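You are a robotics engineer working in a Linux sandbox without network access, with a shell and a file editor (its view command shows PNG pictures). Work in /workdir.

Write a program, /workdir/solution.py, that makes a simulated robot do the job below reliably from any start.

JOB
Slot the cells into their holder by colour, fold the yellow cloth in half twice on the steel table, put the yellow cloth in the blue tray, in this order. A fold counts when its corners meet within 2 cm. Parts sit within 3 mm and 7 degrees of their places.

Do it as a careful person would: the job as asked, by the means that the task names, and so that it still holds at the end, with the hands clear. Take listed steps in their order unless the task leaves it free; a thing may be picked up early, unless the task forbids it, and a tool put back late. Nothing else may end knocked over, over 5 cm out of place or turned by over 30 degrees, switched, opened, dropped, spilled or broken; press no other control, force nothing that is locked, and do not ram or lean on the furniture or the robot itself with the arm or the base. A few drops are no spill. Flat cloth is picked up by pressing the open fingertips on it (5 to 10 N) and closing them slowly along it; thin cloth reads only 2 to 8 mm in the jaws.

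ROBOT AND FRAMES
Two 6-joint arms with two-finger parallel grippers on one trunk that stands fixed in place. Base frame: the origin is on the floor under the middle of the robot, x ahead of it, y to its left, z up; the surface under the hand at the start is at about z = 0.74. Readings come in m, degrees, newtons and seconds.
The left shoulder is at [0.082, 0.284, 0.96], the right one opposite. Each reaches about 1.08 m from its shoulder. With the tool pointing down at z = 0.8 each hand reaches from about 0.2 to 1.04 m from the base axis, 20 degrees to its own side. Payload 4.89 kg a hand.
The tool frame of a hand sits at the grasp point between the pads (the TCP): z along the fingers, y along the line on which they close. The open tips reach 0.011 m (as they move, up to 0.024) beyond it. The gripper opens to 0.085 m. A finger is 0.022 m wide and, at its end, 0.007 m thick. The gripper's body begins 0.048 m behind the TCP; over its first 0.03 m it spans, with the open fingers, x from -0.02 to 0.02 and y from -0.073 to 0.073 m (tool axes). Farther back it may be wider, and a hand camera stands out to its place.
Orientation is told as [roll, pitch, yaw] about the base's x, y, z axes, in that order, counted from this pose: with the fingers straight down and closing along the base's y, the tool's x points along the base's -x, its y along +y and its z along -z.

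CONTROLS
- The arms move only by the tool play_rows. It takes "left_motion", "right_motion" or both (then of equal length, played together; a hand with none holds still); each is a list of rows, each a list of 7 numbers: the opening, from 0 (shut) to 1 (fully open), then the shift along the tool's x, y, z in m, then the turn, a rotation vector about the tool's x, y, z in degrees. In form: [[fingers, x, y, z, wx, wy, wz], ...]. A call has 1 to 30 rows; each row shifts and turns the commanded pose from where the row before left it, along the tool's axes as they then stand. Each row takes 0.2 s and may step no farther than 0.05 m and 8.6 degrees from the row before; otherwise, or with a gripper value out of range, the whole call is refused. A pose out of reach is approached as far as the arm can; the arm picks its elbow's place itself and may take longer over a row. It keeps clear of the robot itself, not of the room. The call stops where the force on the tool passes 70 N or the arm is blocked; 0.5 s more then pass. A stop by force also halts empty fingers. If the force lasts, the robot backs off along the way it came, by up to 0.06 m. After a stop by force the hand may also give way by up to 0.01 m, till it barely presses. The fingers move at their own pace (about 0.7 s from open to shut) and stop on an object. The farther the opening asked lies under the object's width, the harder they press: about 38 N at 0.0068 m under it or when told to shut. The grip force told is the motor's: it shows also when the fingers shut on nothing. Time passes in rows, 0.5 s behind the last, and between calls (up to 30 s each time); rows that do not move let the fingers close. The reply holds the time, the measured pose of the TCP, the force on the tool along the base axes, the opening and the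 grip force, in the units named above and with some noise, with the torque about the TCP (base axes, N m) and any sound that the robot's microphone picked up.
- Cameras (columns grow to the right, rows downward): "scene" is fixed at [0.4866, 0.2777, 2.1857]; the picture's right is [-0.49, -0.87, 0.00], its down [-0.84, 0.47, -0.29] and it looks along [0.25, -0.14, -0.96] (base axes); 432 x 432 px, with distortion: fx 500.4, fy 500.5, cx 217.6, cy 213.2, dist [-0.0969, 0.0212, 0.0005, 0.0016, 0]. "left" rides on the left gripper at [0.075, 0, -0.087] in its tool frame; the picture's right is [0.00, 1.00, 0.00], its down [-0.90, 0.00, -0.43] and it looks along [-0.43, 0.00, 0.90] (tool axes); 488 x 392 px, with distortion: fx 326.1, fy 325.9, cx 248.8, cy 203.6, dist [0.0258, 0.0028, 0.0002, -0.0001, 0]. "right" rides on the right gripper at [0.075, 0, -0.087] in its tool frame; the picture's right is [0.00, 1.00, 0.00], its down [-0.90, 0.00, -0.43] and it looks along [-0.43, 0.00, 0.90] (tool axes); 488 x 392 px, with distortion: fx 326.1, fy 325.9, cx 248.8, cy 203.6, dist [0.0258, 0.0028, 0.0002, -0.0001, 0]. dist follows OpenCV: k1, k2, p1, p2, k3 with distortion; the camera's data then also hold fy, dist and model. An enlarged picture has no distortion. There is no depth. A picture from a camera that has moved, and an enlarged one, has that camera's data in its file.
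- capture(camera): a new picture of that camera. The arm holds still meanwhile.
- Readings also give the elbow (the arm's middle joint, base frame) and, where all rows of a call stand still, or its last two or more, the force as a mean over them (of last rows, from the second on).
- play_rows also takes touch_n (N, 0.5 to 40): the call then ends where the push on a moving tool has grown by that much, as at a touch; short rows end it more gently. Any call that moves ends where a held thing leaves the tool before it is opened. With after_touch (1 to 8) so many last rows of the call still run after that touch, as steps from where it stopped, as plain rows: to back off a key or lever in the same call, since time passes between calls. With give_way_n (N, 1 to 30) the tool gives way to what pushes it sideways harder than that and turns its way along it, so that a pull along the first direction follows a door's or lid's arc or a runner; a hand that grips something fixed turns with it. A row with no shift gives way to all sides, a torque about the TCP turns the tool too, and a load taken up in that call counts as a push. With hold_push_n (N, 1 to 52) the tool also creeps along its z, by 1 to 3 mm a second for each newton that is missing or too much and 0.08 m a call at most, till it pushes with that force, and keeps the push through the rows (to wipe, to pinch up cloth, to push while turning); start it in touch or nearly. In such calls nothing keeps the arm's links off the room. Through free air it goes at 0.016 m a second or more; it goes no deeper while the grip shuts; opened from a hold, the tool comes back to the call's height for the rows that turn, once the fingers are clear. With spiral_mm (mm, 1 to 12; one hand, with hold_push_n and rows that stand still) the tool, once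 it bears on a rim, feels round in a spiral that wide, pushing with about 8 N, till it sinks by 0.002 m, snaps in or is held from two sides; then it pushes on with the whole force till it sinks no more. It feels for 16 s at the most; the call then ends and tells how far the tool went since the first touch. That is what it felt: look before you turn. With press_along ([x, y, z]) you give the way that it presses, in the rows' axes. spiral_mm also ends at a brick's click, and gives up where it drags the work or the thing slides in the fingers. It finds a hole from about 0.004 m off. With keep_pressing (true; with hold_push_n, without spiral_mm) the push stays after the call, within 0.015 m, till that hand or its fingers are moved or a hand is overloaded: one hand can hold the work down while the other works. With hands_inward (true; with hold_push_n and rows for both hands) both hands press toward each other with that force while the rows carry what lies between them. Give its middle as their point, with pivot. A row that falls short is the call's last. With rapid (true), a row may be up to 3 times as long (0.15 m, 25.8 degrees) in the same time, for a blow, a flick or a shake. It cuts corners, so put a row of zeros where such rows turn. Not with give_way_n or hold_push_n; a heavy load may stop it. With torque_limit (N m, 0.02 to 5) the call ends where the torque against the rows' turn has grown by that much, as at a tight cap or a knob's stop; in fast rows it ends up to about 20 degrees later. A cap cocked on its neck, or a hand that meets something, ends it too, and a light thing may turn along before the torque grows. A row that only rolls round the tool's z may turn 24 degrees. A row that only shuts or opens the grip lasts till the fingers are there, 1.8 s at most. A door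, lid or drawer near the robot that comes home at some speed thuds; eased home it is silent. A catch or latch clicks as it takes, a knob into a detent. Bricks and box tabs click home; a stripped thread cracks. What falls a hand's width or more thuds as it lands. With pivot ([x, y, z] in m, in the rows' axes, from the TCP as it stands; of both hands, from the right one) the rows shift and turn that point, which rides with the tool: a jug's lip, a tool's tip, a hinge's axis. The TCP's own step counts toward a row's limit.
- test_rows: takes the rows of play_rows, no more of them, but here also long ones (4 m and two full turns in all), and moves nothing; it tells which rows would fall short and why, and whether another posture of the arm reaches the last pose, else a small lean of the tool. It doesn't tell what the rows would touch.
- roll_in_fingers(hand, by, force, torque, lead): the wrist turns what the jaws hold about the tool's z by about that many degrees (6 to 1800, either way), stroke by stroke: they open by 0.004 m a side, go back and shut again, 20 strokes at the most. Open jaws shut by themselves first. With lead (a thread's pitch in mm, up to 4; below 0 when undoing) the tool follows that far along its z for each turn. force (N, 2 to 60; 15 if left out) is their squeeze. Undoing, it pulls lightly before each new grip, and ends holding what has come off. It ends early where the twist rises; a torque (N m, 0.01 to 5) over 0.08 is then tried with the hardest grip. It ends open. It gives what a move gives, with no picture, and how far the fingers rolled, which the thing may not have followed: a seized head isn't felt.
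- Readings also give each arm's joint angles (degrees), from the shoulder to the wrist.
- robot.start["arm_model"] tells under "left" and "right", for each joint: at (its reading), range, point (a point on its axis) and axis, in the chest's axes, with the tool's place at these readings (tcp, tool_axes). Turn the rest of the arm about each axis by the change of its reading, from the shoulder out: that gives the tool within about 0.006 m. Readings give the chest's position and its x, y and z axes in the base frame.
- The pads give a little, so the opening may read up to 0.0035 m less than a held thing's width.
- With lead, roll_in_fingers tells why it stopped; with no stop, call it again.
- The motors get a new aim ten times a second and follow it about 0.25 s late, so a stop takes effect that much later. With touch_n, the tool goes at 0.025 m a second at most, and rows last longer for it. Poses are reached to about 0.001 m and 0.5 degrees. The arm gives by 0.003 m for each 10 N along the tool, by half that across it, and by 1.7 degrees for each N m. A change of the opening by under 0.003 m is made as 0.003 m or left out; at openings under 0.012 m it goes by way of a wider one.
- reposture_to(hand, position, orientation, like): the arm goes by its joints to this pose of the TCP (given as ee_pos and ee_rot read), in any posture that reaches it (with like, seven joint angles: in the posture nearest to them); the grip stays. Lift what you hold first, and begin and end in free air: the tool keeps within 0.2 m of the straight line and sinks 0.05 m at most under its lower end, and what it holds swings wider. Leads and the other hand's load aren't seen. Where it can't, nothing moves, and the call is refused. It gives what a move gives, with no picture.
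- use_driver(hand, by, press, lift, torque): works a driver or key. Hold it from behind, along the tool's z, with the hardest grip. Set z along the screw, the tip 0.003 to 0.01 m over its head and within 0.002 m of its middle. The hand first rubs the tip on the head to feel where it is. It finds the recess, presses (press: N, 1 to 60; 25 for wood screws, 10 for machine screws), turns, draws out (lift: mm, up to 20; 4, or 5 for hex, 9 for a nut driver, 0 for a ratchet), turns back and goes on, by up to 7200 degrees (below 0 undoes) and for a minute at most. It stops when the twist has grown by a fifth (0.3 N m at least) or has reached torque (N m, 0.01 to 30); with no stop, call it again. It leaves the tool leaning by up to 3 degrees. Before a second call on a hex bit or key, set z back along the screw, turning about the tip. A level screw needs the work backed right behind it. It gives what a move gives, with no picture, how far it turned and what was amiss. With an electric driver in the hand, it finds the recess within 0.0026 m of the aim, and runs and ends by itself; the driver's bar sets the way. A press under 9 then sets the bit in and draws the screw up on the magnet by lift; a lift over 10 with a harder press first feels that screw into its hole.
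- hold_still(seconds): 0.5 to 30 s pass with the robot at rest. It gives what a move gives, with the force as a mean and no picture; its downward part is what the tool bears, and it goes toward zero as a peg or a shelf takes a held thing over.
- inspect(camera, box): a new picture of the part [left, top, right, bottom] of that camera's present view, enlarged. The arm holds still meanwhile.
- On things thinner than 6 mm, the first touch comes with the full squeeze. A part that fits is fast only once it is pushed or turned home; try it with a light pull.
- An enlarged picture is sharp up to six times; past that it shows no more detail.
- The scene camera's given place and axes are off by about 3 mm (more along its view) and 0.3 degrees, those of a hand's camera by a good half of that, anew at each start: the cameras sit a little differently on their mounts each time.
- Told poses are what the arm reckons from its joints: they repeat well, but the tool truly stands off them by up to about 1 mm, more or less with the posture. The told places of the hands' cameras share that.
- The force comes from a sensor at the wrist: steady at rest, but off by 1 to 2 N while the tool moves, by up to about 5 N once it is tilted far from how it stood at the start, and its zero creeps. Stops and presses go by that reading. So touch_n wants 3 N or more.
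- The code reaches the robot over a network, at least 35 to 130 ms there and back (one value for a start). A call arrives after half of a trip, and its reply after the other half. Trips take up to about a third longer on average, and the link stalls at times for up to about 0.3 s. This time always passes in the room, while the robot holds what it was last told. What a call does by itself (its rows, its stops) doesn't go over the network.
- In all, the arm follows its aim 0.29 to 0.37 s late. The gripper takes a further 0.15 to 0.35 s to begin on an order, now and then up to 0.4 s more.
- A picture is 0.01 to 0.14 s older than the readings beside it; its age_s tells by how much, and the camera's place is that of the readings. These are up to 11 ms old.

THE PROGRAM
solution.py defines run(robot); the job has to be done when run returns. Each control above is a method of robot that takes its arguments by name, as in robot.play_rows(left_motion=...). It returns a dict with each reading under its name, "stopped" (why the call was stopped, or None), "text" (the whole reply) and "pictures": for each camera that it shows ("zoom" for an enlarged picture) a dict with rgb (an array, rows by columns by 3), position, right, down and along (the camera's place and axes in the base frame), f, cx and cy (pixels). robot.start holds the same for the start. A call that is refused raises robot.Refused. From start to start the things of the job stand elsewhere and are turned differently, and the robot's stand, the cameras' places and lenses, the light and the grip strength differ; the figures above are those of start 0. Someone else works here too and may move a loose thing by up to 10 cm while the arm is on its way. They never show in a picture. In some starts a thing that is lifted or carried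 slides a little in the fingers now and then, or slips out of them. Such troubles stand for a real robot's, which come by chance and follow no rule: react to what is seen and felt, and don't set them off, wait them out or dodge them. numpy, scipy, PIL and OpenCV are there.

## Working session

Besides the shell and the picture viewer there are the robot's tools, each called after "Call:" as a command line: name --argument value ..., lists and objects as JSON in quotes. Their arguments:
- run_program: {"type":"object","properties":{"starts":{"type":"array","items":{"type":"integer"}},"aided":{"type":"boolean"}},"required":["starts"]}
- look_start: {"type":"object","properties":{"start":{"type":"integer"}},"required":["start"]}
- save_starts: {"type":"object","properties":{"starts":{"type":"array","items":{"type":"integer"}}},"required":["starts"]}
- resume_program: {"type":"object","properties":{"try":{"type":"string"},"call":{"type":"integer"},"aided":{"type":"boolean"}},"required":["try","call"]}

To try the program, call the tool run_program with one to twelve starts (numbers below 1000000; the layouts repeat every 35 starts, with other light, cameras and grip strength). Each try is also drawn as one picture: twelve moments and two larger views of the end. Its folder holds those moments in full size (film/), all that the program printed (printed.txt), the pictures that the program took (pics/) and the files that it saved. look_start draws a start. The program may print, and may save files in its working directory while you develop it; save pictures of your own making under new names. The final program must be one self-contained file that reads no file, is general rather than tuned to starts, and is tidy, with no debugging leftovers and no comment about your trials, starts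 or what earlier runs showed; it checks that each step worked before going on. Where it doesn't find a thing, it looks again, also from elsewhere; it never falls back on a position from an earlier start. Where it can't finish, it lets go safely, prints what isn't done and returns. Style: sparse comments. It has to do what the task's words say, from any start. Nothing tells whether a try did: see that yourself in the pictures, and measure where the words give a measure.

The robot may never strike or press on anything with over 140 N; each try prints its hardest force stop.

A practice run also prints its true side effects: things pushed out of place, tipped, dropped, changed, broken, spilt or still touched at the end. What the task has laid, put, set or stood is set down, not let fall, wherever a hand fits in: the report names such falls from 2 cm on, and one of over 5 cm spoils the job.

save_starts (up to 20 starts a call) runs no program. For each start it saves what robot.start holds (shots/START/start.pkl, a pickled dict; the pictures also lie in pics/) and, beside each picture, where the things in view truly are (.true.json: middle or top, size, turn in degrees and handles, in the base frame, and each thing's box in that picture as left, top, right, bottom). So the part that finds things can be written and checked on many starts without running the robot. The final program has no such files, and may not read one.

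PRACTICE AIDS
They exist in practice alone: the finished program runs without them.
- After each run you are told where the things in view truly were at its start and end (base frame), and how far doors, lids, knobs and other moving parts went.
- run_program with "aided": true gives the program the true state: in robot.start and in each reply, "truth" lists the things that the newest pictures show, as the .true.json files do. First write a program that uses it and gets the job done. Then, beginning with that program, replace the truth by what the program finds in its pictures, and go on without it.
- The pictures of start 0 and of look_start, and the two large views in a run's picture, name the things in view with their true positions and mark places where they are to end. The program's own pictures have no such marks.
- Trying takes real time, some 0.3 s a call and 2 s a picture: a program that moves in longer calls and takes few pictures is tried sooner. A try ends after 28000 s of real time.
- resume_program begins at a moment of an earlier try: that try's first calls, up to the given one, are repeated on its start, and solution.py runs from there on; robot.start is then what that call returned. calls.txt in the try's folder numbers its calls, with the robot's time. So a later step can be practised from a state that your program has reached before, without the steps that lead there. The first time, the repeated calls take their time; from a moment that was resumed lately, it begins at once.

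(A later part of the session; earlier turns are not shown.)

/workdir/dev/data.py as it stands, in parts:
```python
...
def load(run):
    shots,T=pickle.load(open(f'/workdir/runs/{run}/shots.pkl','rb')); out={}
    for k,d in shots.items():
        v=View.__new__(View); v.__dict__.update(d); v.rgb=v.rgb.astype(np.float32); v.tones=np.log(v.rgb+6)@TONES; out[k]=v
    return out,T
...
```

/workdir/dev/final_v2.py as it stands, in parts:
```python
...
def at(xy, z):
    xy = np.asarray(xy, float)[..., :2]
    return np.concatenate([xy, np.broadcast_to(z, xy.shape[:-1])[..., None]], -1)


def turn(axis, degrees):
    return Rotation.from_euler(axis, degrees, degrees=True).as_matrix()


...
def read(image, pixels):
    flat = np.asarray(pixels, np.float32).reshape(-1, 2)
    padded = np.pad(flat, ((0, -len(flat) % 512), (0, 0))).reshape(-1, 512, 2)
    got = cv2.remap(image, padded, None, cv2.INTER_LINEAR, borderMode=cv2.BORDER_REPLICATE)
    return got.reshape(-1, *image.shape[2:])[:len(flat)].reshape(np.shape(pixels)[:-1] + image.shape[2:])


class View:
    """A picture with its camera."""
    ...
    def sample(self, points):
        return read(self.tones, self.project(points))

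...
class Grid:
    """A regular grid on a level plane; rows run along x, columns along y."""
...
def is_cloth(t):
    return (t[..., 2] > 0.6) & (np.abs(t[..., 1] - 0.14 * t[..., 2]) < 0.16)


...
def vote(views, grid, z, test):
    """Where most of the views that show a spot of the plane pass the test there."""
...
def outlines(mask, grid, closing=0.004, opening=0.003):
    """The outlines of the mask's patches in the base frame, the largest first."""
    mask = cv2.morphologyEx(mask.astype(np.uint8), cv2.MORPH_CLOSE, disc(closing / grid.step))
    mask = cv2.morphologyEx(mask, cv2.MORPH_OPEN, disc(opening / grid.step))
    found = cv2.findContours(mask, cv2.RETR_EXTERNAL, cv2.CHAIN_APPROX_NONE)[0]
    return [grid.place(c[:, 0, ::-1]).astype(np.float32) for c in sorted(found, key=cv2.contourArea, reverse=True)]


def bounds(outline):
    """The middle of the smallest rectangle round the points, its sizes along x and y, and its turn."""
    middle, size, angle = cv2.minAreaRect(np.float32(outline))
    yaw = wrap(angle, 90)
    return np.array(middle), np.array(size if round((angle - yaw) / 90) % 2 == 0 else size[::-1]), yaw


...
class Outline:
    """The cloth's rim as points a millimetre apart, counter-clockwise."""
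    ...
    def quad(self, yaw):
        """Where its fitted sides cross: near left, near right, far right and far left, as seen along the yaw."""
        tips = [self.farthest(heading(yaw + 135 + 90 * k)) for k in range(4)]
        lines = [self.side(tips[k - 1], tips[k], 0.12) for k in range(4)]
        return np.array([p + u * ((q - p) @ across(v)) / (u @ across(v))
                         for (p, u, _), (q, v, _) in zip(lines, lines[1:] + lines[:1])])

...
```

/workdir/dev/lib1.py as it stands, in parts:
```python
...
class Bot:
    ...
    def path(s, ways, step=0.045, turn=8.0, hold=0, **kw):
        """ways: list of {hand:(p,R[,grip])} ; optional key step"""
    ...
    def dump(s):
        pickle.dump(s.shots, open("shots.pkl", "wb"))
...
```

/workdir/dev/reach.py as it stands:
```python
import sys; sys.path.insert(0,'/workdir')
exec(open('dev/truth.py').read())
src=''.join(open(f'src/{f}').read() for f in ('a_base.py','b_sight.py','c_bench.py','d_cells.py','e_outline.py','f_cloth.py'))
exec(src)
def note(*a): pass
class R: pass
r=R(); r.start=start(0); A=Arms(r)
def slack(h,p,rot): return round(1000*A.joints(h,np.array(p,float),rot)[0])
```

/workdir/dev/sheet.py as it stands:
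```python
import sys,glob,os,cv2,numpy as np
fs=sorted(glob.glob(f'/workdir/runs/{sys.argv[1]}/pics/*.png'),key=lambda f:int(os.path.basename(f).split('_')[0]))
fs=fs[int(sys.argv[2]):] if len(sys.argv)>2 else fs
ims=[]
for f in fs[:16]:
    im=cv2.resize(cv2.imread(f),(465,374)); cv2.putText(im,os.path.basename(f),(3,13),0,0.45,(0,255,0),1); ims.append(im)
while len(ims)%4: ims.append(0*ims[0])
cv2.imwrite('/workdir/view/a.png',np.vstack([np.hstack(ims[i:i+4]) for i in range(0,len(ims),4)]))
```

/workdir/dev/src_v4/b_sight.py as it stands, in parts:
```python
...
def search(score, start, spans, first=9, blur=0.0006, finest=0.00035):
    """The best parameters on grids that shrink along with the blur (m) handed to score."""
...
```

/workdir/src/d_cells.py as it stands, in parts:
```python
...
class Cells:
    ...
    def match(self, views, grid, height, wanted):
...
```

View /workdir/view/a.png

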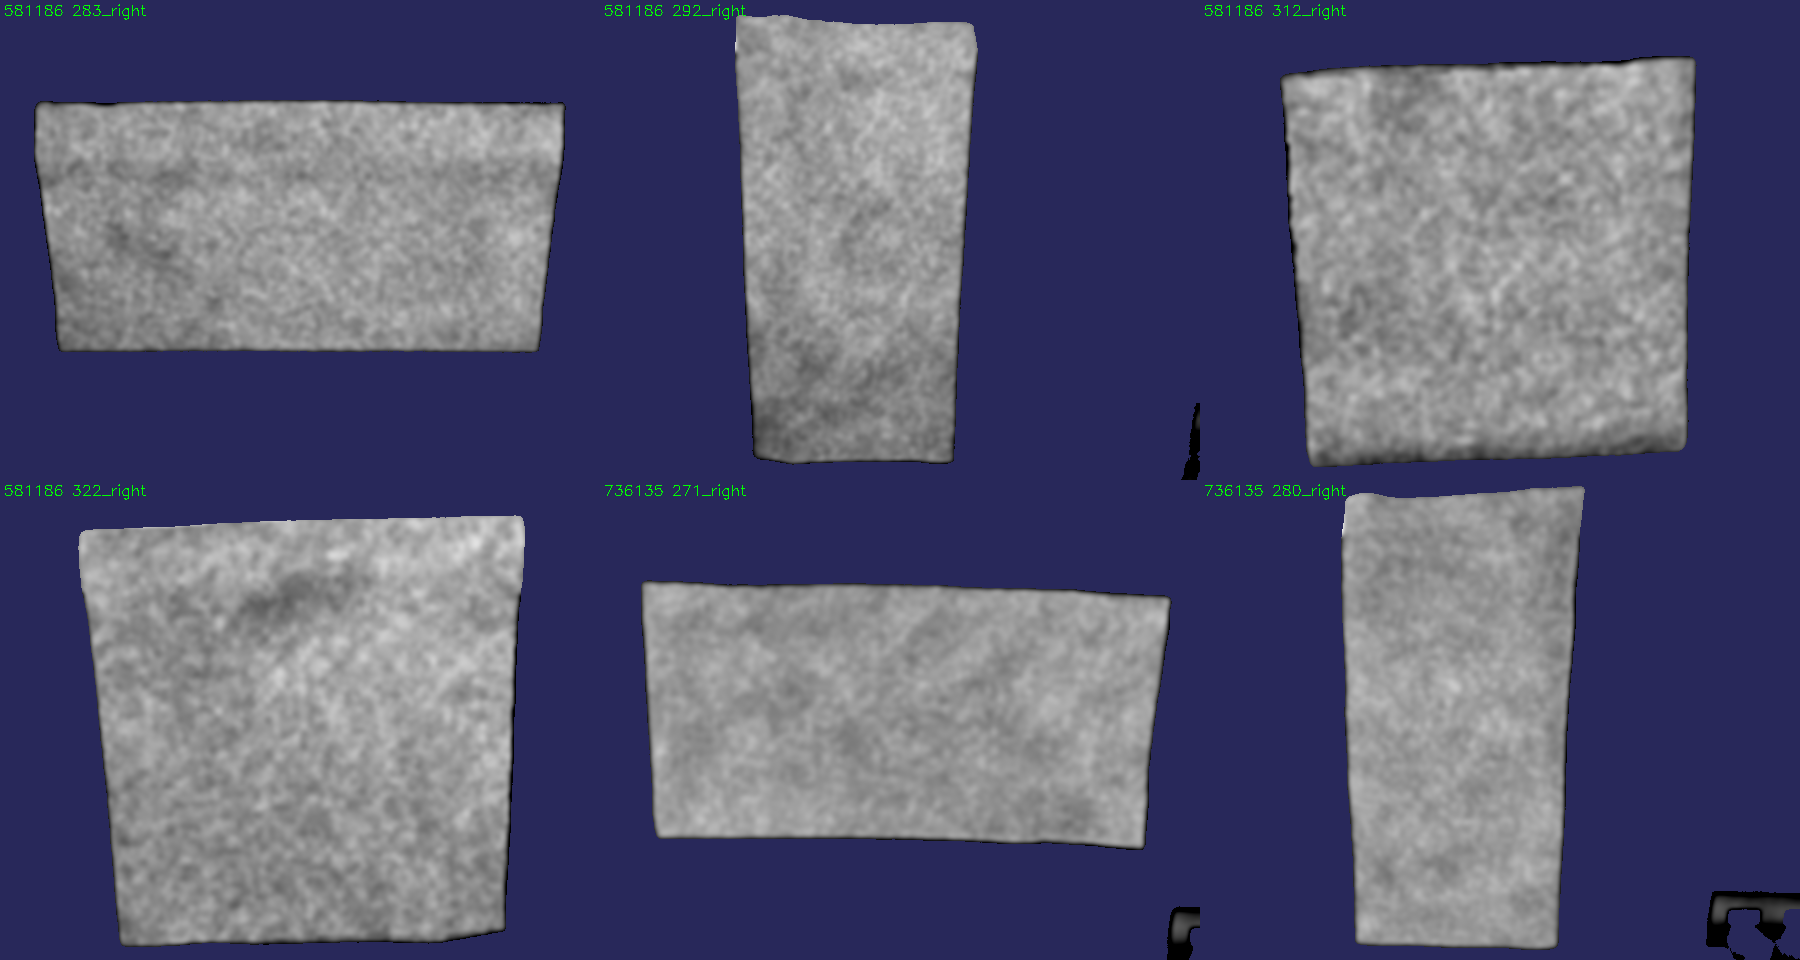

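```bash
cd /workdir && cat dev/aims.py | head -30; cat > dev/shape.py <<'EOF'
exec(open('dev/final_v2.py').read())
import glob,os,json,sys,pickle
def pic(f):
    p=json.load(open(f[:-4]+'.json')); p['rgb']=cv2.imread(f)[...,::-1]; return p
out={}
for d in sorted(glob.glob('runs/05[789]_*'))+sorted(glob.glob('runs/056_*'))+sorted(glob.glob('runs/050_*')):
    fs=sorted(glob.glob(d+'/pics/*.png'),key=lambda f:int(os.path.basename(f).split('_')[0]))
    last=max(i for i,f in enumerate(fs) if 'zoom' in f)
    res=[]
    for f in fs[last+9:]:
        if 'right' not in f: continue
        p=pic(f)
        if p['position'][2]<1.05 or abs(p['right'][1])<0.98: continue
        v=View(p,True)
        mid=v.origin[:2]+(v.axes[2]-0.19*v.axes[1])[:2]*(0.742-v.origin[2])/(v.axes[2]-0.19*v.axes[1])[2]
        g=Grid(mid-0.3,mid+0.3,0.001)
        o=outlines(vote([v],g,0.7414,is_cloth),g,0.002,0.002)
        if not o or cv2.contourArea(o[0])<0.01: continue
        o=Outline(o[0]); res.append((f,o.points,o.size,o.area))
    out[d]=res
pickle.dump(out,open('dev/shape.pkl','wb'))
for d,res in out.items():
    print(d[5:],' '.join(f"{os.path.basename(f).split('_')[0]}:{1000*s[0]:.0f}x{1000*s[1]:.0f}/{a/s.prod():.3f}" for f,_,s,a in res if min(s)<0.18 and a/s.prod()>0.85))
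EOF
python3 dev/shape.py
```

```text
import glob,os,cv2,json,re,pickle
exec(open('dev/reach.py').read())
def pic(f):
    d=json.load(open(f.replace('.png','.json'))); d['rgb']=cv2.imread(f)[...,::-1]; return d
def aims(run):
    for d in sorted(glob.glob(f'runs/{run}_*')):
        w0=View(pic(d+'/pics/000_left.png'))
        p0=None
        zs=sorted(glob.glob(d+'/pics/*zoom.png'),key=lambda f:int(os.path.basename(f).split('_')[0]))
        calls=[l.split() for l in open(d+'/calls.txt')]
        insp=[int(c[0]) for c in calls if c[-1]=='inspect']
        by=dict(zip(insp,zs))
        for l in open(d+'/log.txt'):
            w=l.split()
            if len(w)>3 and w[2]=='held':
                n=int(w[0][1:]); yield d[5:],n,View(pic(by[n])),w0,[float(x) for x in w[3:]]
def toolpose(view,w0):
    r0=downward()
    rot=view.axes.T@w0.axes@r0
    return rot
057_start2104 306:158x319/0.977 315:312x160/0.969 335:161x162/0.976 345:162x162/0.977 360:160x163/0.945
057_start2110 268:159x321/0.978 277:313x159/0.970 298:161x162/0.960 308:164x162/0.956 323:161x163/0.954
057_start2112 264:160x320/0.980 273:312x160/0.960 282:315x159/0.981 302:159x163/0.975 312:159x162/0.975 327:162x163/0.959
057_start2113 266:158x318/0.982 275:311x158/0.977 296:159x161/0.981 306:160x161/0.976 321:160x163/0.956
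057_start2117 260:157x320/0.979 269:306x157/0.975 289:159x160/0.972 299:160x161/0.969 314:159x162/0.959
057_start2119 273:161x324/0.980 282:324x162/0.962 290:317x162/0.970 299:320x163/0.966 319:161x165/0.974 329:162x167/0.972 344:166x165/0.954
057_start2121 421:158x320/0.981 429:308x158/0.978 449:160x162/0.973 459:161x162/0.973 473:169x161/0.948
057_start2124 272:158x319/0.978 281:312x159/0.973 302:159x161/0.976 311:160x163/0.972 327:162x162/0.951
057_start2127 281:159x321/0.980 290:318x159/0.976 311:162x162/0.973 320:163x162/0.972 336:161x162/0.965
057_start2130 298:159x325/0.982 307:322x161/0.969 328:164x165/0.967 337:165x166/0.963 352:166x163/0.961
057_start2132 303:159x318/0.979 311:313x159/0.967 332:162x162/0.974 342:162x162/0.976 357:161x162/0.966
057_start2134 276:160x321/0.974 285:317x160/0.968 305:160x164/0.966 315:161x163/0.969 330:162x162/0.954
058_start233063 295:159x322/0.984 304:318x159/0.981 325:161x164/0.963 334:160x164/0.976 349:161x163/0.970
058_start307736 259:157x318/0.984 267:311x157/0.975 288:161x160/0.971 298:161x161/0.969 313:161x160/0.967
058_start310805 256:159x321/0.977 264:313x159/0.969 285:158x163/0.975 295:160x162/0.973 310:160x163/0.961
058_start370239 271:158x320/0.980 280:317x158/0.967 289:315x159/0.970 297:315x159/0.970 318:159x162/0.977 328:160x163/0.972 343:160x162/0.958
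058_start37791 278:159x316/0.966 287:310x158/0.966 307:157x160/0.971 317:156x160/0.974 332:161x160/0.962
058_start408767 270:158x320/0.983 279:318x159/0.973 300:163x163/0.974 310:163x164/0.971 325:163x163/0.950
058_start672545 269:158x321/0.980 278:314x159/0.972 299:160x162/0.974 309:161x162/0.977 324:160x163/0.957
058_start674849 259:157x319/0.977 268:311x157/0.968 289:159x160/0.972 299:160x159/0.975 314:159x162/0.957
058_start67544 270:158x320/0.983 279:317x158/0.971 300:161x162/0.972 310:163x163/0.965 325:160x162/0.963
058_start793228 259:159x322/0.976 267:316x160/0.972 288:161x163/0.971 298:162x162/0.968 313:161x163/0.962
058_start951475 265:159x318/0.974 274:313x159/0.971 295:160x161/0.976 305:161x161/0.969 320:161x161/0.966
058_start978362 281:157x318/0.982 290:314x158/0.976 311:162x164/0.965 321:162x165/0.967 336:164x161/0.960
059_start166958 268:159x320/0.982 277:313x159/0.977 298:161x162/0.973 308:162x162/0.975 323:160x163/0.953
059_start201828 274:162x321/0.971 283:314x159/0.974 304:159x163/0.970 314:159x162/0.977 329:162x162/0.967
059_start256486 275:160x321/0.978 284:316x160/0.980 305:164x163/0.972 314:164x164/0.972 330:163x163/0.961
059_start261278 288:162x320/0.969 297:314x160/0.967 318:160x162/0.975 327:161x163/0.970 343:162x162/0.969
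059_start324836 278:158x320/0.980 287:313x158/0.973 307:159x161/0.973 317:160x161/0.974 332:160x163/0.956
059_start356083 278:159x320/0.978 287:315x159/0.972 308:162x162/0.975 317:163x163/0.968 333:166x163/0.954
059_start581186 283:156x319/0.979 292:309x156/0.966 312:156x159/0.973 322:158x159/0.968 337:156x161/0.963
059_start605181 262:159x320/0.982 271:317x159/0.977 292:162x165/0.967 302:162x165/0.966 317:165x162/0.960
059_start609165 275:157x317/0.982 284:306x157/0.973 304:158x160/0.973 314:159x160/0.970 329:167x161/0.939 471:157x317/0.984 479:308x158/0.968 499:157x160/0.976 508:159x159/0.968 523:159x160/0.971
059_start736135 271:161x320/0.965 280:319x159/0.965 301:164x163/0.943 310:165x164/0.943 319:165x163/0.946 334:163x165/0.940
059_start758297 262:159x320/0.983 271:318x160/0.966 280:315x162/0.965 288:314x160/0.975 309:160x163/0.976 318:161x164/0.977 334:161x164/0.964
059_start943831 427:158x319/0.968 436:309x157/0.962 456:160x164/0.961 465:159x163/0.966 480:161x161/0.965
056_start700 265:158x321/0.979 273:318x159/0.970 296:160x162/0.971 306:161x161/0.972 322:162x162/0.958 323:162x163/0.956
056_start701 274:158x319/0.983 283:313x158/0.978 306:161x164/0.964 315:162x165/0.962 332:161x161/0.966 333:161x161/0.969
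056_start702 277:158x319/0.980 286:315x159/0.967 309:162x162/0.978 319:163x162/0.967 335:164x164/0.953 336:164x164/0.953
056_start703 288:159x320/0.981 297:309x159/0.968 305:315x159/0.975 328:160x163/0.967 337:160x162/0.978 354:163x162/0.966 355:163x162/0.967
056_start705 272:159x321/0.981 281:317x160/0.972 304:162x163/0.974 314:164x164/0.967 330:161x161/0.968 331:161x161/0.969
056_start706 277:158x320/0.982 285:315x159/0.973 308:158x162/0.973 318:159x161/0.972 334:161x161/0.954 335:161x161/0.952
056_start707 270:159x321/0.985 279:315x159/0.972 302:161x164/0.966 312:163x166/0.958 328:162x164/0.952 329:162x164/0.949
056_start708 267:158x320/0.980 275:317x158/0.981 298:164x163/0.969 308:164x163/0.971 324:164x161/0.962 325:165x161/0.958
056_start709 270:160x323/0.979 279:317x160/0.973 302:161x163/0.977 312:163x164/0.972 328:161x164/0.962 329:161x164/0.957
056_start711 261:158x321/0.976 270:316x159/0.968 292:159x162/0.964 302:160x160/0.973 318:160x162/0.959 319:160x161/0.961
056_start712 386:158x318/0.985 395:311x158/0.976 417:161x165/0.960 427:162x166/0.956 443:163x160/0.961 444:164x161/0.956
056_start716 258:157x319/0.981 267:317x158/0.971 290:158x162/0.979 300:160x162/0.977 316:160x162/0.960 317:160x162/0.958
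050_start10 254:162x324/0.966 262:319x161/0.962 271:317x161/0.969 294:162x163/0.974 303:164x163/0.969 320:162x164/0.961 321:162x163/0.963
050_start13 255:162x323/0.966 264:314x161/0.970 287:160x162/0.975 297:162x163/0.974 313:161x161/0.973 314:162x162/0.965
050_start14 260:162x324/0.969 268:310x161/0.964 277:315x160/0.973 300:160x163/0.971 309:160x163/0.973 326:162x162/0.970 327:162x162/0.970
050_start15 273:160x320/0.971 282:309x160/0.963 304:159x160/0.974 314:159x161/0.973 330:160x161/0.964 331:160x162/0.963
050_start18 273:161x322/0.971 282:314x161/0.970 305:159x162/0.978 315:160x163/0.971 331:162x163/0.957 332:162x163/0.957
050_start21 499:158x323/0.969 507:317x158/0.958 515:316x159/0.953 524:316x159/0.961 545:158x160/0.977 555:160x162/0.972 570:160x161/0.967 571:160x161/0.962
050_start24 263:164x326/0.968 272:318x161/0.983 295:162x164/0.976 305:163x165/0.973 321:165x164/0.958 322:165x164/0.956
050_start25 292:162x325/0.970 301:318x161/0.971 323:161x162/0.973 333:165x164/0.961 349:162x162/0.960 350:162x162/0.961
050_start27 285:161x324/0.975 294:318x160/0.969 317:160x162/0.974 326:161x162/0.972 343:161x162/0.965 344:161x162/0.964
050_start30 288:159x317/0.968 297:316x160/0.940 319:157x165/0.943 329:158x163/0.940 345:170x159/0.937 490:159x319/0.963 499:315x158/0.964 520:157x161/0.966 530:156x159/0.976 545:160x161/0.948 546:160x161/0.950
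050_start32 356:163x324/0.969 365:317x161/0.969 387:161x163/0.976 397:163x164/0.969 413:163x162/0.965 414:163x163/0.962
050_start4 298:162x323/0.957 306:315x160/0.973 329:161x162/0.982 339:162x162/0.974 355:163x164/0.954 356:163x164/0.951
```

```bash
cd /workdir && cat > dev/ridge.py <<'EOF'
exec(open('dev/final_v2.py').read())
import glob,os,json,sys,pickle
def pic(f):
    p=json.load(open(f[:-4]+'.json')); p['rgb']=cv2.imread(f)[...,::-1]; return p
out=pickle.load(open('dev/shape.pkl','rb'))
rows=[];tiles=[]
for d,res in out.items():
    for f,P,s,a in res:
        if 0.14<s[0]<0.18 and s[1]>0.29 and a/s.prod()>0.9:
            v=View(pic(f),True); mid,size,yaw=bounds(P)
            g=Grid((-0.09,-0.17),(0.09,0.17),0.001)
            pts=at(mid+g.xy@turn('z',yaw)[:2,:2].T,0.7414)
            t=v.sample(pts)
            L=t[18:162,20:320,0]
            prof=L.mean(1); sm=ndimage.gaussian_filter1d(prof,2.5)
            tr=np.polyval(np.polyfit(np.arange(len(sm)),sm,2),np.arange(len(sm)))
            dog=(sm-tr)
            rows.append((np.ptp(dog),d[5:],os.path.basename(f),np.argmin(dog)))
            im=np.clip((ndimage.gaussian_filter(t[...,0],(1.5,4))-np.median(L))*600+140,0,255).astype(np.uint8)
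            im=cv2.cvtColor(im,cv2.COLOR_GRAY2BGR); im[~is_cloth(t)]=(90,40,40)
            cv2.putText(im,d[5:].replace('start',''),(30,100),0,0.6,(0,255,0),1); tiles.append(im)
for r in sorted(rows,reverse=True)[:14]: print(r)
tiles=tiles[:36]
cv2.imwrite('view/a.png',np.vstack([np.hstack(tiles[i:i+6]) for i in range(0,36,6)]))
EOF
python3 dev/ridge.py; grep -h "look\|UNTIDY" runs/050_start30/log.txt | tail -14
```

```text
(np.float64(0.0402217229356836), '059_start943831', '427_right.png', np.int64(35))
(np.float64(0.03285439705290916), '059_start609165', '275_right.png', np.int64(38))
(np.float64(0.03227001179569022), '057_start2121', '421_right.png', np.int64(66))
(np.float64(0.03223617455488803), '050_start30', '490_right.png', np.int64(0))
(np.float64(0.031376455852695884), '059_start609165', '471_right.png', np.int64(0))
(np.float64(0.02963179720515452), '059_start581186', '283_right.png', np.int64(37))
(np.float64(0.027347980093678004), '058_start674849', '259_right.png', np.int64(22))
(np.float64(0.025027931598963882), '056_start707', '270_right.png', np.int64(20))
(np.float64(0.024880246901937575), '050_start30', '288_right.png', np.int64(135))
(np.float64(0.021647849958208454), '058_start370239', '271_right.png', np.int64(4))
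(np.float64(0.021481145728382778), '059_start356083', '278_right.png', np.int64(19))
(np.float64(0.020498741770713202), '056_start709', '270_right.png', np.int64(0))
(np.float64(0.020227061222875875), '050_start25', '292_right.png', np.int64(35))
(np.float64(0.020161709835846864), '050_start14', '260_right.png', np.int64(18))
[323 622] look [ 0.0998 -0.0941] [0.149  0.1536] 4.9505 0.7739 TRUE [[162,-25,1],[134,-27,2],[145,-40,1],[156,-66,1]]
[337 662] look [ 0.2022 -0.0438] [0.3112 0.1639] 27.9616 0.7016 TRUE [[297,97,1],[79,-17,1],[54,-97,1],[117,-97,1]]
[347 684] look [0.1667 0.0071] [0.1618 0.3168] -3.4673 0.6811 TRUE [[116,165,5],[81,-93,1],[139,-153,1],[170,-98,1]]
[363 720] look [0.1924 0.0364] [0.2651 0.2876] -9.2533 0.7264 TRUE [[247,172,2],[280,-123,2],[41,-84,1],[127,28,3]]
[375 756] look [ 0.1691 -0.0104] [0.2874 0.2636] -3.8809 0.9324 TRUE [[20,-91,6],[257,-70,3],[295,113,2],[42,124,1]]
[387 795] look [ 0.1724 -0.0025] [0.285  0.2687] 0.4265 0.9713 TRUE [[283,-96,12],[33,-98,4],[30,130,1],[284,129,4]]
[400 833] look [ 0.1755 -0.0019] [0.2898 0.2667] -0.3044 0.9531 TRUE [[40,-92,1],[290,-97,9],[287,128,3],[33,129,1]]
[412 872] look [ 0.1898 -0.0213] [0.2204 0.2919] 0.759 0.9427 TRUE [[291,115,9],[296,-144,34],[86,-133,1],[86,119,7]]
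[426 911] look [ 0.174  -0.0148] [0.2832 0.3143] -0.5622 0.9701 TRUE [[39,140,9],[34,-170,1],[282,-169,5],[290,138,15]]
[437 948] look [0.1171 0.0011] [0.1587 0.3184] -0.2474 0.9664 TRUE [[42,155,8],[42,-156,2],[44,-158,1],[44,158,6]]
[445 964] look [0.1329 0.001 ] [0.3153 0.158 ] -0.0001 0.9619 TRUE [[-20,-74,6],[290,-76,2],[291,-74,1],[-24,-71,3]]
[466 1004] look [0.1091 0.0034] [0.157  0.1611] 0.8814 0.9656 TRUE [[40,-74,9],[34,-76,3],[33,-75,7],[35,-72,8]]
[475 1027] look [0.0545 0.0008] [0.1563 0.1588] 2.5842 0.9773 TRUE [[122,80,8],[128,82,3],[130,81,6],[127,78,7]]
[490 1061] look [ 0.2256 -0.3521] [0.1603 0.1604] 0.9392 0.9513 TRUE [[145,-279,14],[152,-277,6],[149,-273,10],[151,-273,12]]
```

View /workdir/view/a.png

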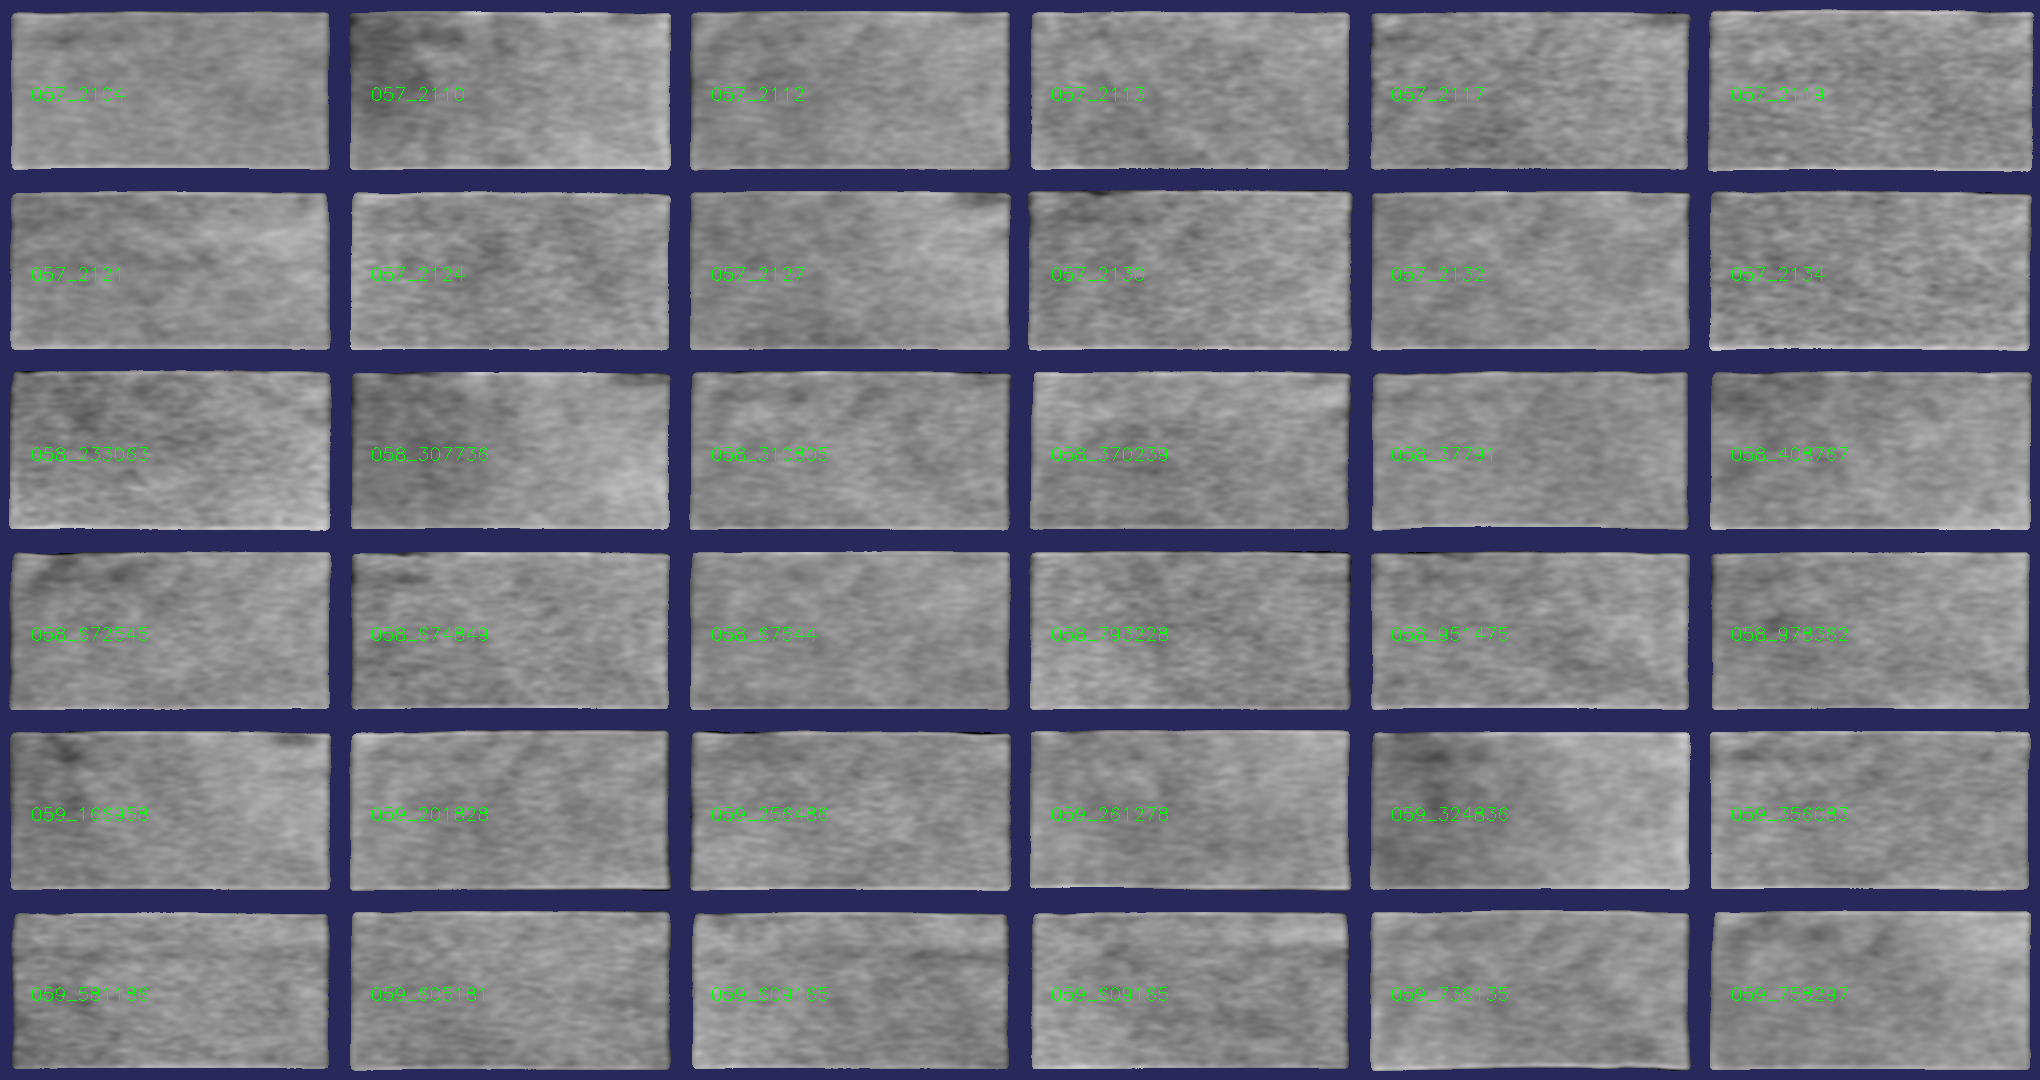

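```bash
cd /workdir && cat dev/clothonly.py; cat dev/redo.py; cat > dev/chamf.py <<'EOF'
exec(open('dev/final_v2.py').read())
import glob,os,json,sys,pickle
out=pickle.load(open('dev/shape.pkl','rb'))
for d,res in out.items():
    line=[]
    for f,P,s,a in res:
        if not(0.14<min(s)<0.18 and a/s.prod()>0.9): continue
        o=Outline(np.float32(P)); q=o.quad(o.yaw)
        gap=[1000*np.linalg.norm(P-c,axis=1).min() for c in q]
        kind='S' if s[1]>0.29 else 'O' if s[0]>0.29 else 'P'
        sel={'S':(0,1),'O':(2,),'P':(0,1,2,3)}[kind]
        line.append(kind+':'+','.join(f'{gap[i]:.1f}' for i in sel))
    if d[5:8] in('057','058','059'): print(d[5:].ljust(16),'  '.join(line[:6]))
EOF
python3 dev/chamf.py; python3 dev/sheet.py 059_start609165 -40; python3 - <<'EOF'
import sys,glob,os,cv2,numpy as np
fs=sorted(glob.glob(f'/workdir/runs/059_start609165/pics/*right.png'),key=lambda f:int(os.path.basename(f).split('_')[0]))
fs=[f for f in fs if 222<int(os.path.basename(f).split('_')[0])<480]
ims=[]
for f in fs[:30]:
    im=cv2.resize(cv2.imread(f),(310,249)); cv2.putText(im,os.path.basename(f),(3,13),0,0.45,(0,255,0),1); ims.append(im)
while len(ims)%6: ims.append(0*ims[0])
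cv2.imwrite('/workdir/view/a.png',np.vstack([np.hstack(ims[i:i+6]) for i in range(0,len(ims),6)]))
EOF
```

```text
def run(robot):
    arms = Arms(robot)
    bench = Bench(arms)
    bench.explore()
    cloth = Cloth(arms, bench)
    try:
        cloth.fold_and_stow()
    except Trouble as t:
        print("GAVE UP", t)
    arms.look("right")
    note("END", true_corners(cloth))

_stow = Cloth.stow
def _stow2(self, outline):
    if np.abs(outline.middle - self.bench.tray[0]).max() < 0.11 and not hasattr(self, "redone"):
        self.redone = True; self.folds = 0
        note("UNTIDY", "forced")
        return False
    return _stow(self, outline)
Cloth.stow = _stow2
057_start2104    S:3.2,3.0  O:3.2  P:3.0,2.3,2.4,2.5  P:2.3,2.2,1.9,2.7  P:3.0,3.4,1.8,1.0
057_start2110    S:1.5,3.7  O:3.8  P:0.4,3.2,2.3,2.5  P:2.8,2.3,0.5,2.6  P:4.2,3.1,1.1,0.1
057_start2112    S:2.7,3.9  O:3.2  O:3.0  P:1.8,2.4,2.9,3.2  P:2.9,2.9,1.3,2.7  P:6.8,3.6,2.1,0.5
057_start2113    S:1.4,3.6  O:2.9  P:2.0,2.2,2.1,2.2  P:1.9,2.5,1.6,1.9  P:4.1,2.5,1.9,0.6
057_start2117    S:2.8,3.0  O:3.0  P:1.1,2.2,4.0,3.3  P:2.7,3.0,1.1,2.3  P:4.0,3.7,1.8,0.5
057_start2119    S:2.0,3.5  O:2.3  O:1.1  O:1.0  P:2.2,1.7,1.7,2.4  P:1.6,2.1,1.8,1.7
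057_start2121    S:4.7,4.3  O:4.0  P:1.4,6.1,2.1,2.6  P:1.6,2.1,1.4,6.6  P:13.9,2.9,1.7,1.4
057_start2124    S:2.9,3.1  O:3.5  P:1.2,2.4,2.0,2.6  P:2.2,2.3,1.4,1.6  P:2.7,3.4,2.3,0.4
057_start2127    S:2.8,3.0  O:2.4  P:1.8,2.2,2.4,2.9  P:2.5,2.3,0.8,0.9  P:3.6,2.8,1.3,2.2
057_start2130    S:2.0,2.1  O:1.9  P:1.5,2.2,2.5,3.0  P:3.0,1.5,1.7,1.6  P:3.6,2.5,0.4,6.1
057_start2132    S:1.7,2.7  O:0.7  P:2.6,2.8,2.9,2.6  P:2.8,2.4,1.4,2.5  P:4.2,3.2,1.0,0.7
057_start2134    S:3.4,3.1  O:2.7  P:1.5,2.8,2.2,3.1  P:2.2,2.6,0.8,3.0  P:3.2,3.5,1.6,0.8
058_start233063  S:4.6,4.5  O:5.7  P:3.9,3.4,2.1,2.4  P:2.2,2.1,3.8,1.9  P:7.1,3.2,4.1,2.4
058_start307736  S:2.4,3.7  O:3.1  P:2.5,2.1,2.5,1.8  P:2.8,2.0,2.5,2.1  P:3.9,3.5,1.1,3.0
058_start310805  S:2.4,4.0  O:3.7  P:1.5,3.3,2.3,3.4  P:2.5,2.5,1.0,2.7  P:3.8,4.5,1.7,0.5
058_start370239  S:3.5,2.8  O:1.9  O:2.5  O:2.8  P:2.5,3.2,2.3,2.2  P:2.0,2.1,2.7,3.3
058_start37791   S:3.0,3.6  O:3.7  P:1.8,2.4,3.2,3.0  P:3.5,3.3,1.5,2.8  P:4.3,3.6,1.5,0.6
058_start408767  S:2.0,3.4  O:3.6  P:3.1,2.6,2.0,2.6  P:2.6,1.9,2.8,1.4  P:3.7,3.2,1.6,2.3
058_start672545  S:2.2,4.5  O:4.6  P:1.4,3.1,2.0,2.1  P:2.1,2.5,1.0,2.6  P:3.4,2.1,1.9,0.4
058_start674849  S:2.8,4.1  O:4.3  P:0.9,2.6,2.4,2.8  P:2.6,2.0,0.8,2.6  P:3.9,3.9,1.6,0.1
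058_start67544   S:3.4,3.9  O:3.1  P:2.0,1.5,2.6,2.7  P:2.8,2.2,2.0,2.5  P:2.8,3.3,1.5,1.4
058_start793228  S:3.0,4.2  O:4.0  P:1.8,2.3,2.2,3.3  P:2.6,2.9,1.5,2.8  P:3.6,2.2,1.7,0.6
058_start951475  S:2.8,3.7  O:3.1  P:2.6,2.4,2.2,3.6  P:3.0,2.7,1.0,1.5  P:3.3,3.0,1.6,0.7
058_start978362  S:1.5,2.9  O:2.6  P:5.3,2.2,2.4,3.0  P:2.8,2.4,6.4,2.1  P:4.0,2.6,1.0,4.1
059_start166958  S:2.9,3.8  O:2.8  P:0.8,4.3,2.4,2.6  P:1.7,2.0,0.7,4.1  P:3.6,3.4,1.4,0.7
059_start201828  S:3.0,4.8  O:4.6  P:3.8,2.8,2.7,2.9  P:2.8,2.9,2.4,2.5  P:5.5,3.3,2.1,0.9
059_start256486  S:3.0,3.4  O:3.4  P:3.0,1.9,2.1,2.3  P:2.0,1.9,2.3,1.6  P:3.8,3.5,0.8,3.8
059_start261278  S:2.2,2.6  O:2.3  P:2.0,2.9,2.4,2.8  P:2.2,2.3,1.0,2.5  P:3.9,3.1,2.0,0.8
059_start324836  S:2.5,3.7  O:3.9  P:1.9,3.1,3.0,2.9  P:2.4,3.1,1.8,3.4  P:3.6,3.0,2.1,0.6
059_start356083  S:2.2,2.3  O:1.8  P:1.8,1.3,3.1,1.8  P:2.6,1.9,1.1,1.7  P:5.7,3.0,0.2,5.5
059_start581186  S:4.1,5.0  O:5.7  P:1.5,3.9,1.4,2.5  P:2.1,2.2,0.9,4.5  P:3.9,3.8,3.0,0.3
059_start605181  S:3.0,3.3  O:3.3  P:4.7,2.5,2.5,2.6  P:3.1,2.2,4.7,2.4  P:4.3,3.1,1.2,5.1
059_start609165  S:4.6,4.4  O:3.5  P:2.1,2.9,2.4,2.7  P:2.4,1.9,1.6,3.7  P:11.4,0.9,2.6,1.0  S:4.6,3.5
059_start736135  S:4.9,2.9  O:3.1  P:1.9,7.8,3.3,3.9  P:3.6,4.0,1.2,9.4  P:4.0,3.7,0.9,9.5  P:9.3,3.4,3.0,2.0
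059_start758297  S:2.2,3.7  O:4.1  O:4.9  O:3.5  P:2.1,2.5,1.7,2.4  P:1.3,1.7,2.3,3.0
059_start943831  S:4.9,5.2  O:5.0  P:6.6,4.2,2.6,2.1  P:2.1,2.3,5.9,4.9  P:4.9,2.3,1.3,0.1
```

View /workdir/view/a.png

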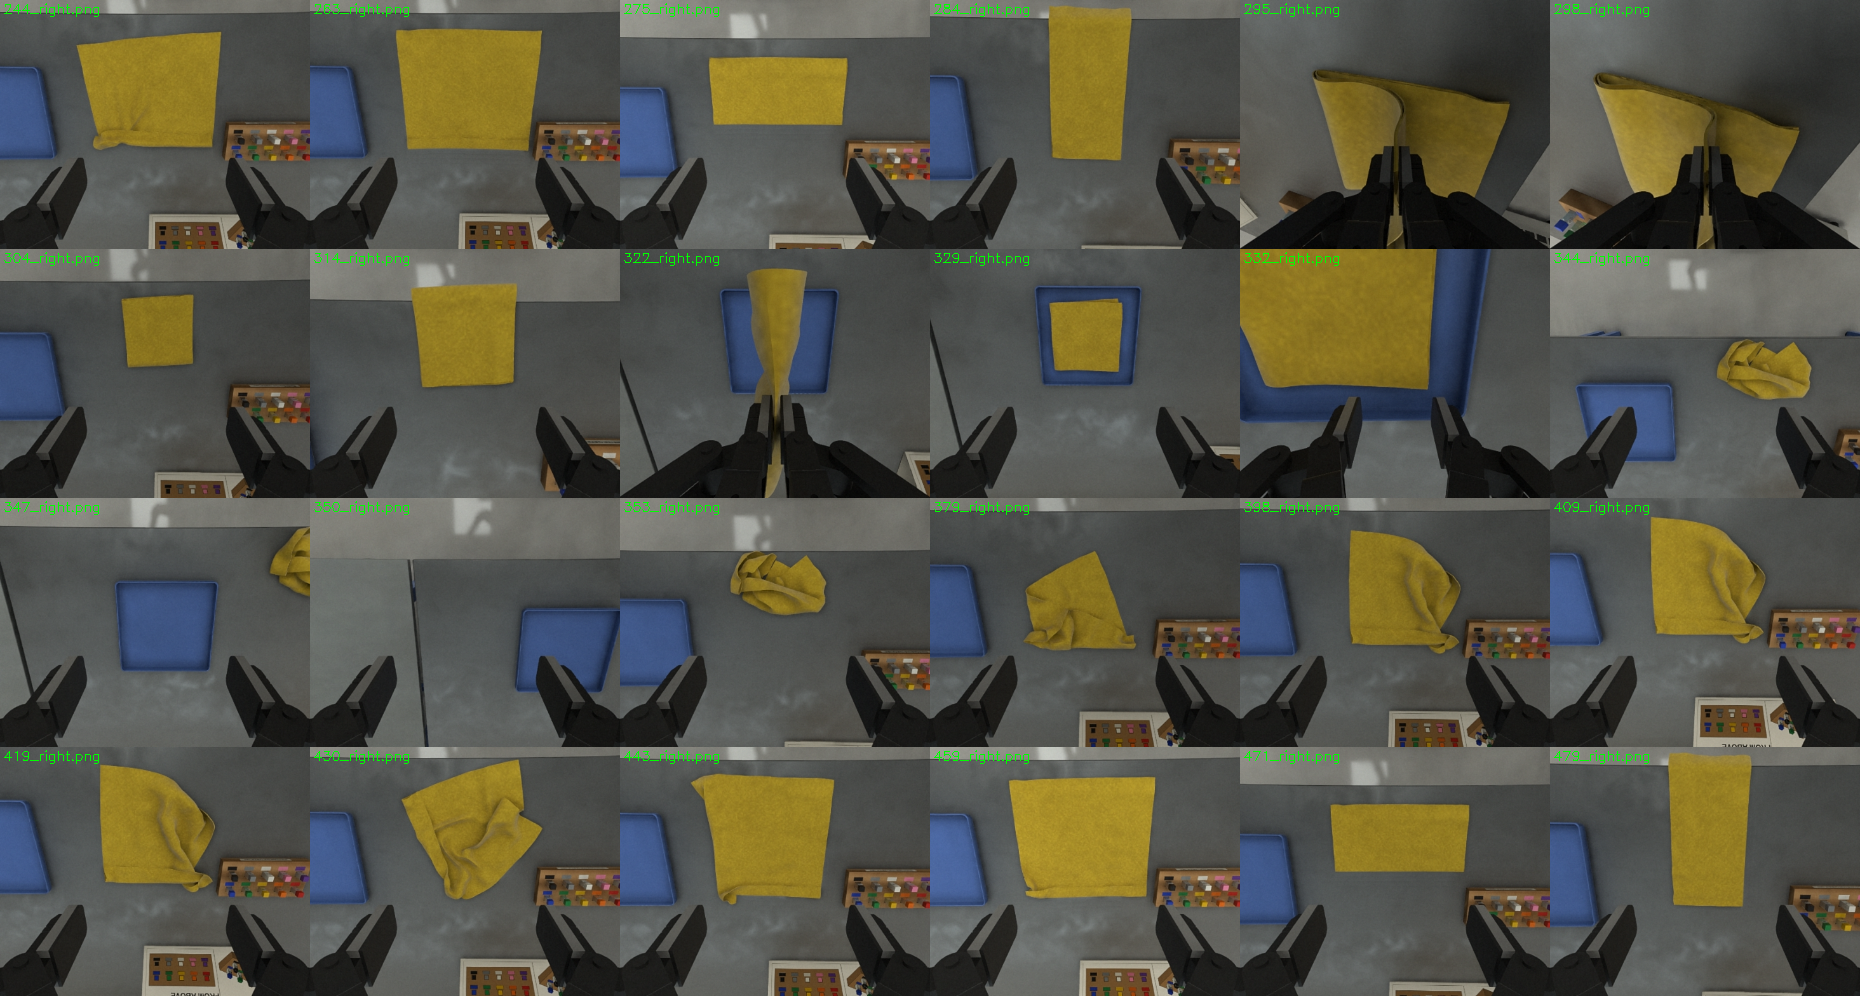

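```bash
cd /workdir && cat > dev/stages.py <<'EOF'
import glob,re,numpy as np,itertools,sys
for d in sorted(glob.glob('runs/0[45]*_*')):
    try: L=open(d+'/log.txt').read().replace('\n','')
    except: continue
    L=re.split(r'(?=\[\d+ \d+\] )',L)
    n=0; seq=[]; fold=False
    for l in L:
        m=re.match(r'\[(\d+) (\d+)\] +(\S+)(.*)',l)
        if not m: continue
        k=m.group(3)
        if k=='spread': n+=1; fold=False
        if k=='fold': fold=True; seq.append(f'|n={n}|')
        c=re.search(r'TRUE (\S+)',l)
        if fold and c and k in('look','tray','down','END'):
            P=np.array(eval(c.group(1))); g=max(np.linalg.norm((a-b)[:2 if k!='tray' else 3]) for a,b in itertools.combinations(P,2))
            seq.append(f'{k[0]}{g:.0f}')
    if seq and int(d[5:8])>=44: print(d[5:].ljust(16),' '.join(seq))
EOF
python3 dev/stages.py
```

```text
044_start21      |n=11| d24 l7 l7 t21 d10 l10 E10
044_start56      |n=8| d27 l10 l10 t53 d8 l8 E8
046_start0       |n=37| d30 l14 l15 t43 d24 l24 E24
046_start10      |n=12| d23 l5 l6 t12 d9 l8 E8
046_start13      |n=14| d27 l8 l8 l8 t35 d17 l18 E18
046_start14      |n=18| d30 l11 l10 t15 d7 l7 E7
046_start15      |n=17| d35 l7 l8 t38 d12 l12 E12
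046_start17      |n=7| d42 l25 l25 t34 d42 l43 |n=21| d31 l18 l18 t49 d29 l30 E30
046_start2       |n=7| d27 l11 l11 t29 d9 l8 E8
046_start21      |n=17| d24 l9 l9 t24 d14 l14 E14
046_start23      |n=5| d22 l6 l7 t20 d10 l12 E12
046_start27      |n=7| d26 l9 l8 t22 d6 l7 E7
046_start33      |n=18| d25 l6 l6 t36 d32 l32 E32
046_start5       |n=18| d24 l6 l8 t22 d12 l12 E12
047_start1       |n=1| d22 l4 l4 t20 d9 l9 l9 |n=9| d27 l7 l6 t25 d11 l11 E11
047_start11      |n=1| d31 l6 l6 t18 d10 l11 l11 |n=13| d26 l6 l7 t52 t57 t55 t58 t56 l63 l63 |n=24| d26 l9 l8 t44 t47 t43 t44 t42 l36 l36
047_start16      |n=1| d21 l5 l6 t23 d6 l5 l5 |n=9| d21 l3 l3 t37 d7 l6 E6
047_start17      |n=1| d26 l5 l5 t22 d6 l6 l6 |n=9| d27 l10 l10 t29 d11 l11 E11
047_start18      |n=14| d27 l10 l11 l9 t41 d8 l8 l8
047_start21      |n=2| l6 |n=5| d25 l5 l6 t43 d9 l9 l9 |n=12| d21 l2 l2 t18 d6 l6 E6
047_start22      |n=1| d19 l8 l7 t30 d8 l8 l8 |n=6| d23 l9 l10 t25 d10 l10 E10
047_start25      |n=2| d18 l9 l9 l9 t33 d12 l12 l12
047_start3       |n=1| d23 l7 l6 t23 d6 l5 l5 |n=6| d27 l7 l7 t15 d9 l9 E9
047_start32      |n=1| d14 l6 l7 l7 t30 d8 l7 l7 |n=11| l174 |n=13| d36 l35 |n=24| d26 l9 l9 l9 t35 d13 l13 E13
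047_start6       |n=1| d20 l5 l5 t30 d6 l6 l6 |n=6| d26 l7 l7 t28 d6 l5 E5
047_start9       |n=1| d22 l5 l5 t35 d8 l8 l8 |n=9| d25 l6 l6 t27 d7 l8 E8
050_start10      |n=1| d21 l4 l4 t31 d7 l8 E8
050_start13      |n=1| d25 l6 l5 t34 d8 l8 E8
050_start14      |n=1| d26 l6 l6 t39 d8 l8 E8
050_start15      |n=1| d25 l6 l5 t22 d9 l9 E9
050_start18      |n=1| d23 l6 l5 t20 d9 l9 E9
050_start21      |n=10| d22 l5 l5 t25 d7 l7 E7
050_start24      |n=1| d22 l5 l5 t28 d9 l10 E10
050_start25      |n=3| d21 l5 l5 t18 d5 l4 E4
050_start27      |n=1| d25 l5 l6 t34 d9 l9 E9
050_start30      |n=1| d34 l22 l22 t38 d30 l30 |n=10| d28 l7 l8 t11 d8 l8 E8
050_start32      |n=1| d19 l4 l4 t29 d10 l11 E11
050_start4       |n=1| d20 l7 l7 t25 d11 l10 E10
056_start700     |n=1| d20 l4 l3 t26 d10 l9 E9
056_start701     |n=1| d23 l8 l9 t16 d8 l7 E7
056_start702     |n=1| d23 l6 l6 t31 d10 l11 E11
056_start703     |n=1| d24 l4 l4 t16 d6 l6 E6
056_start705     |n=1| d19 l4 l4 t30 d9 l7 E7
056_start706     |n=1| d24 l4 l5 t37 d6 l5 E5
056_start707     |n=1| d24 l8 l8 t36 d8 l7 E7
056_start708     |n=1| d17 l6 l5 t30 d8 l9 E9
056_start709     |n=1| d21 l5 l4 t31 d6 l5 E5
056_start711     |n=1| d27 l7 l7 t13 d7 l6 E6
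056_start712     |n=1| d21 l10 l10 t36 d12 l12 E12
056_start716     |n=1| d22 l4 l4 t17 d5 l5 E5
```

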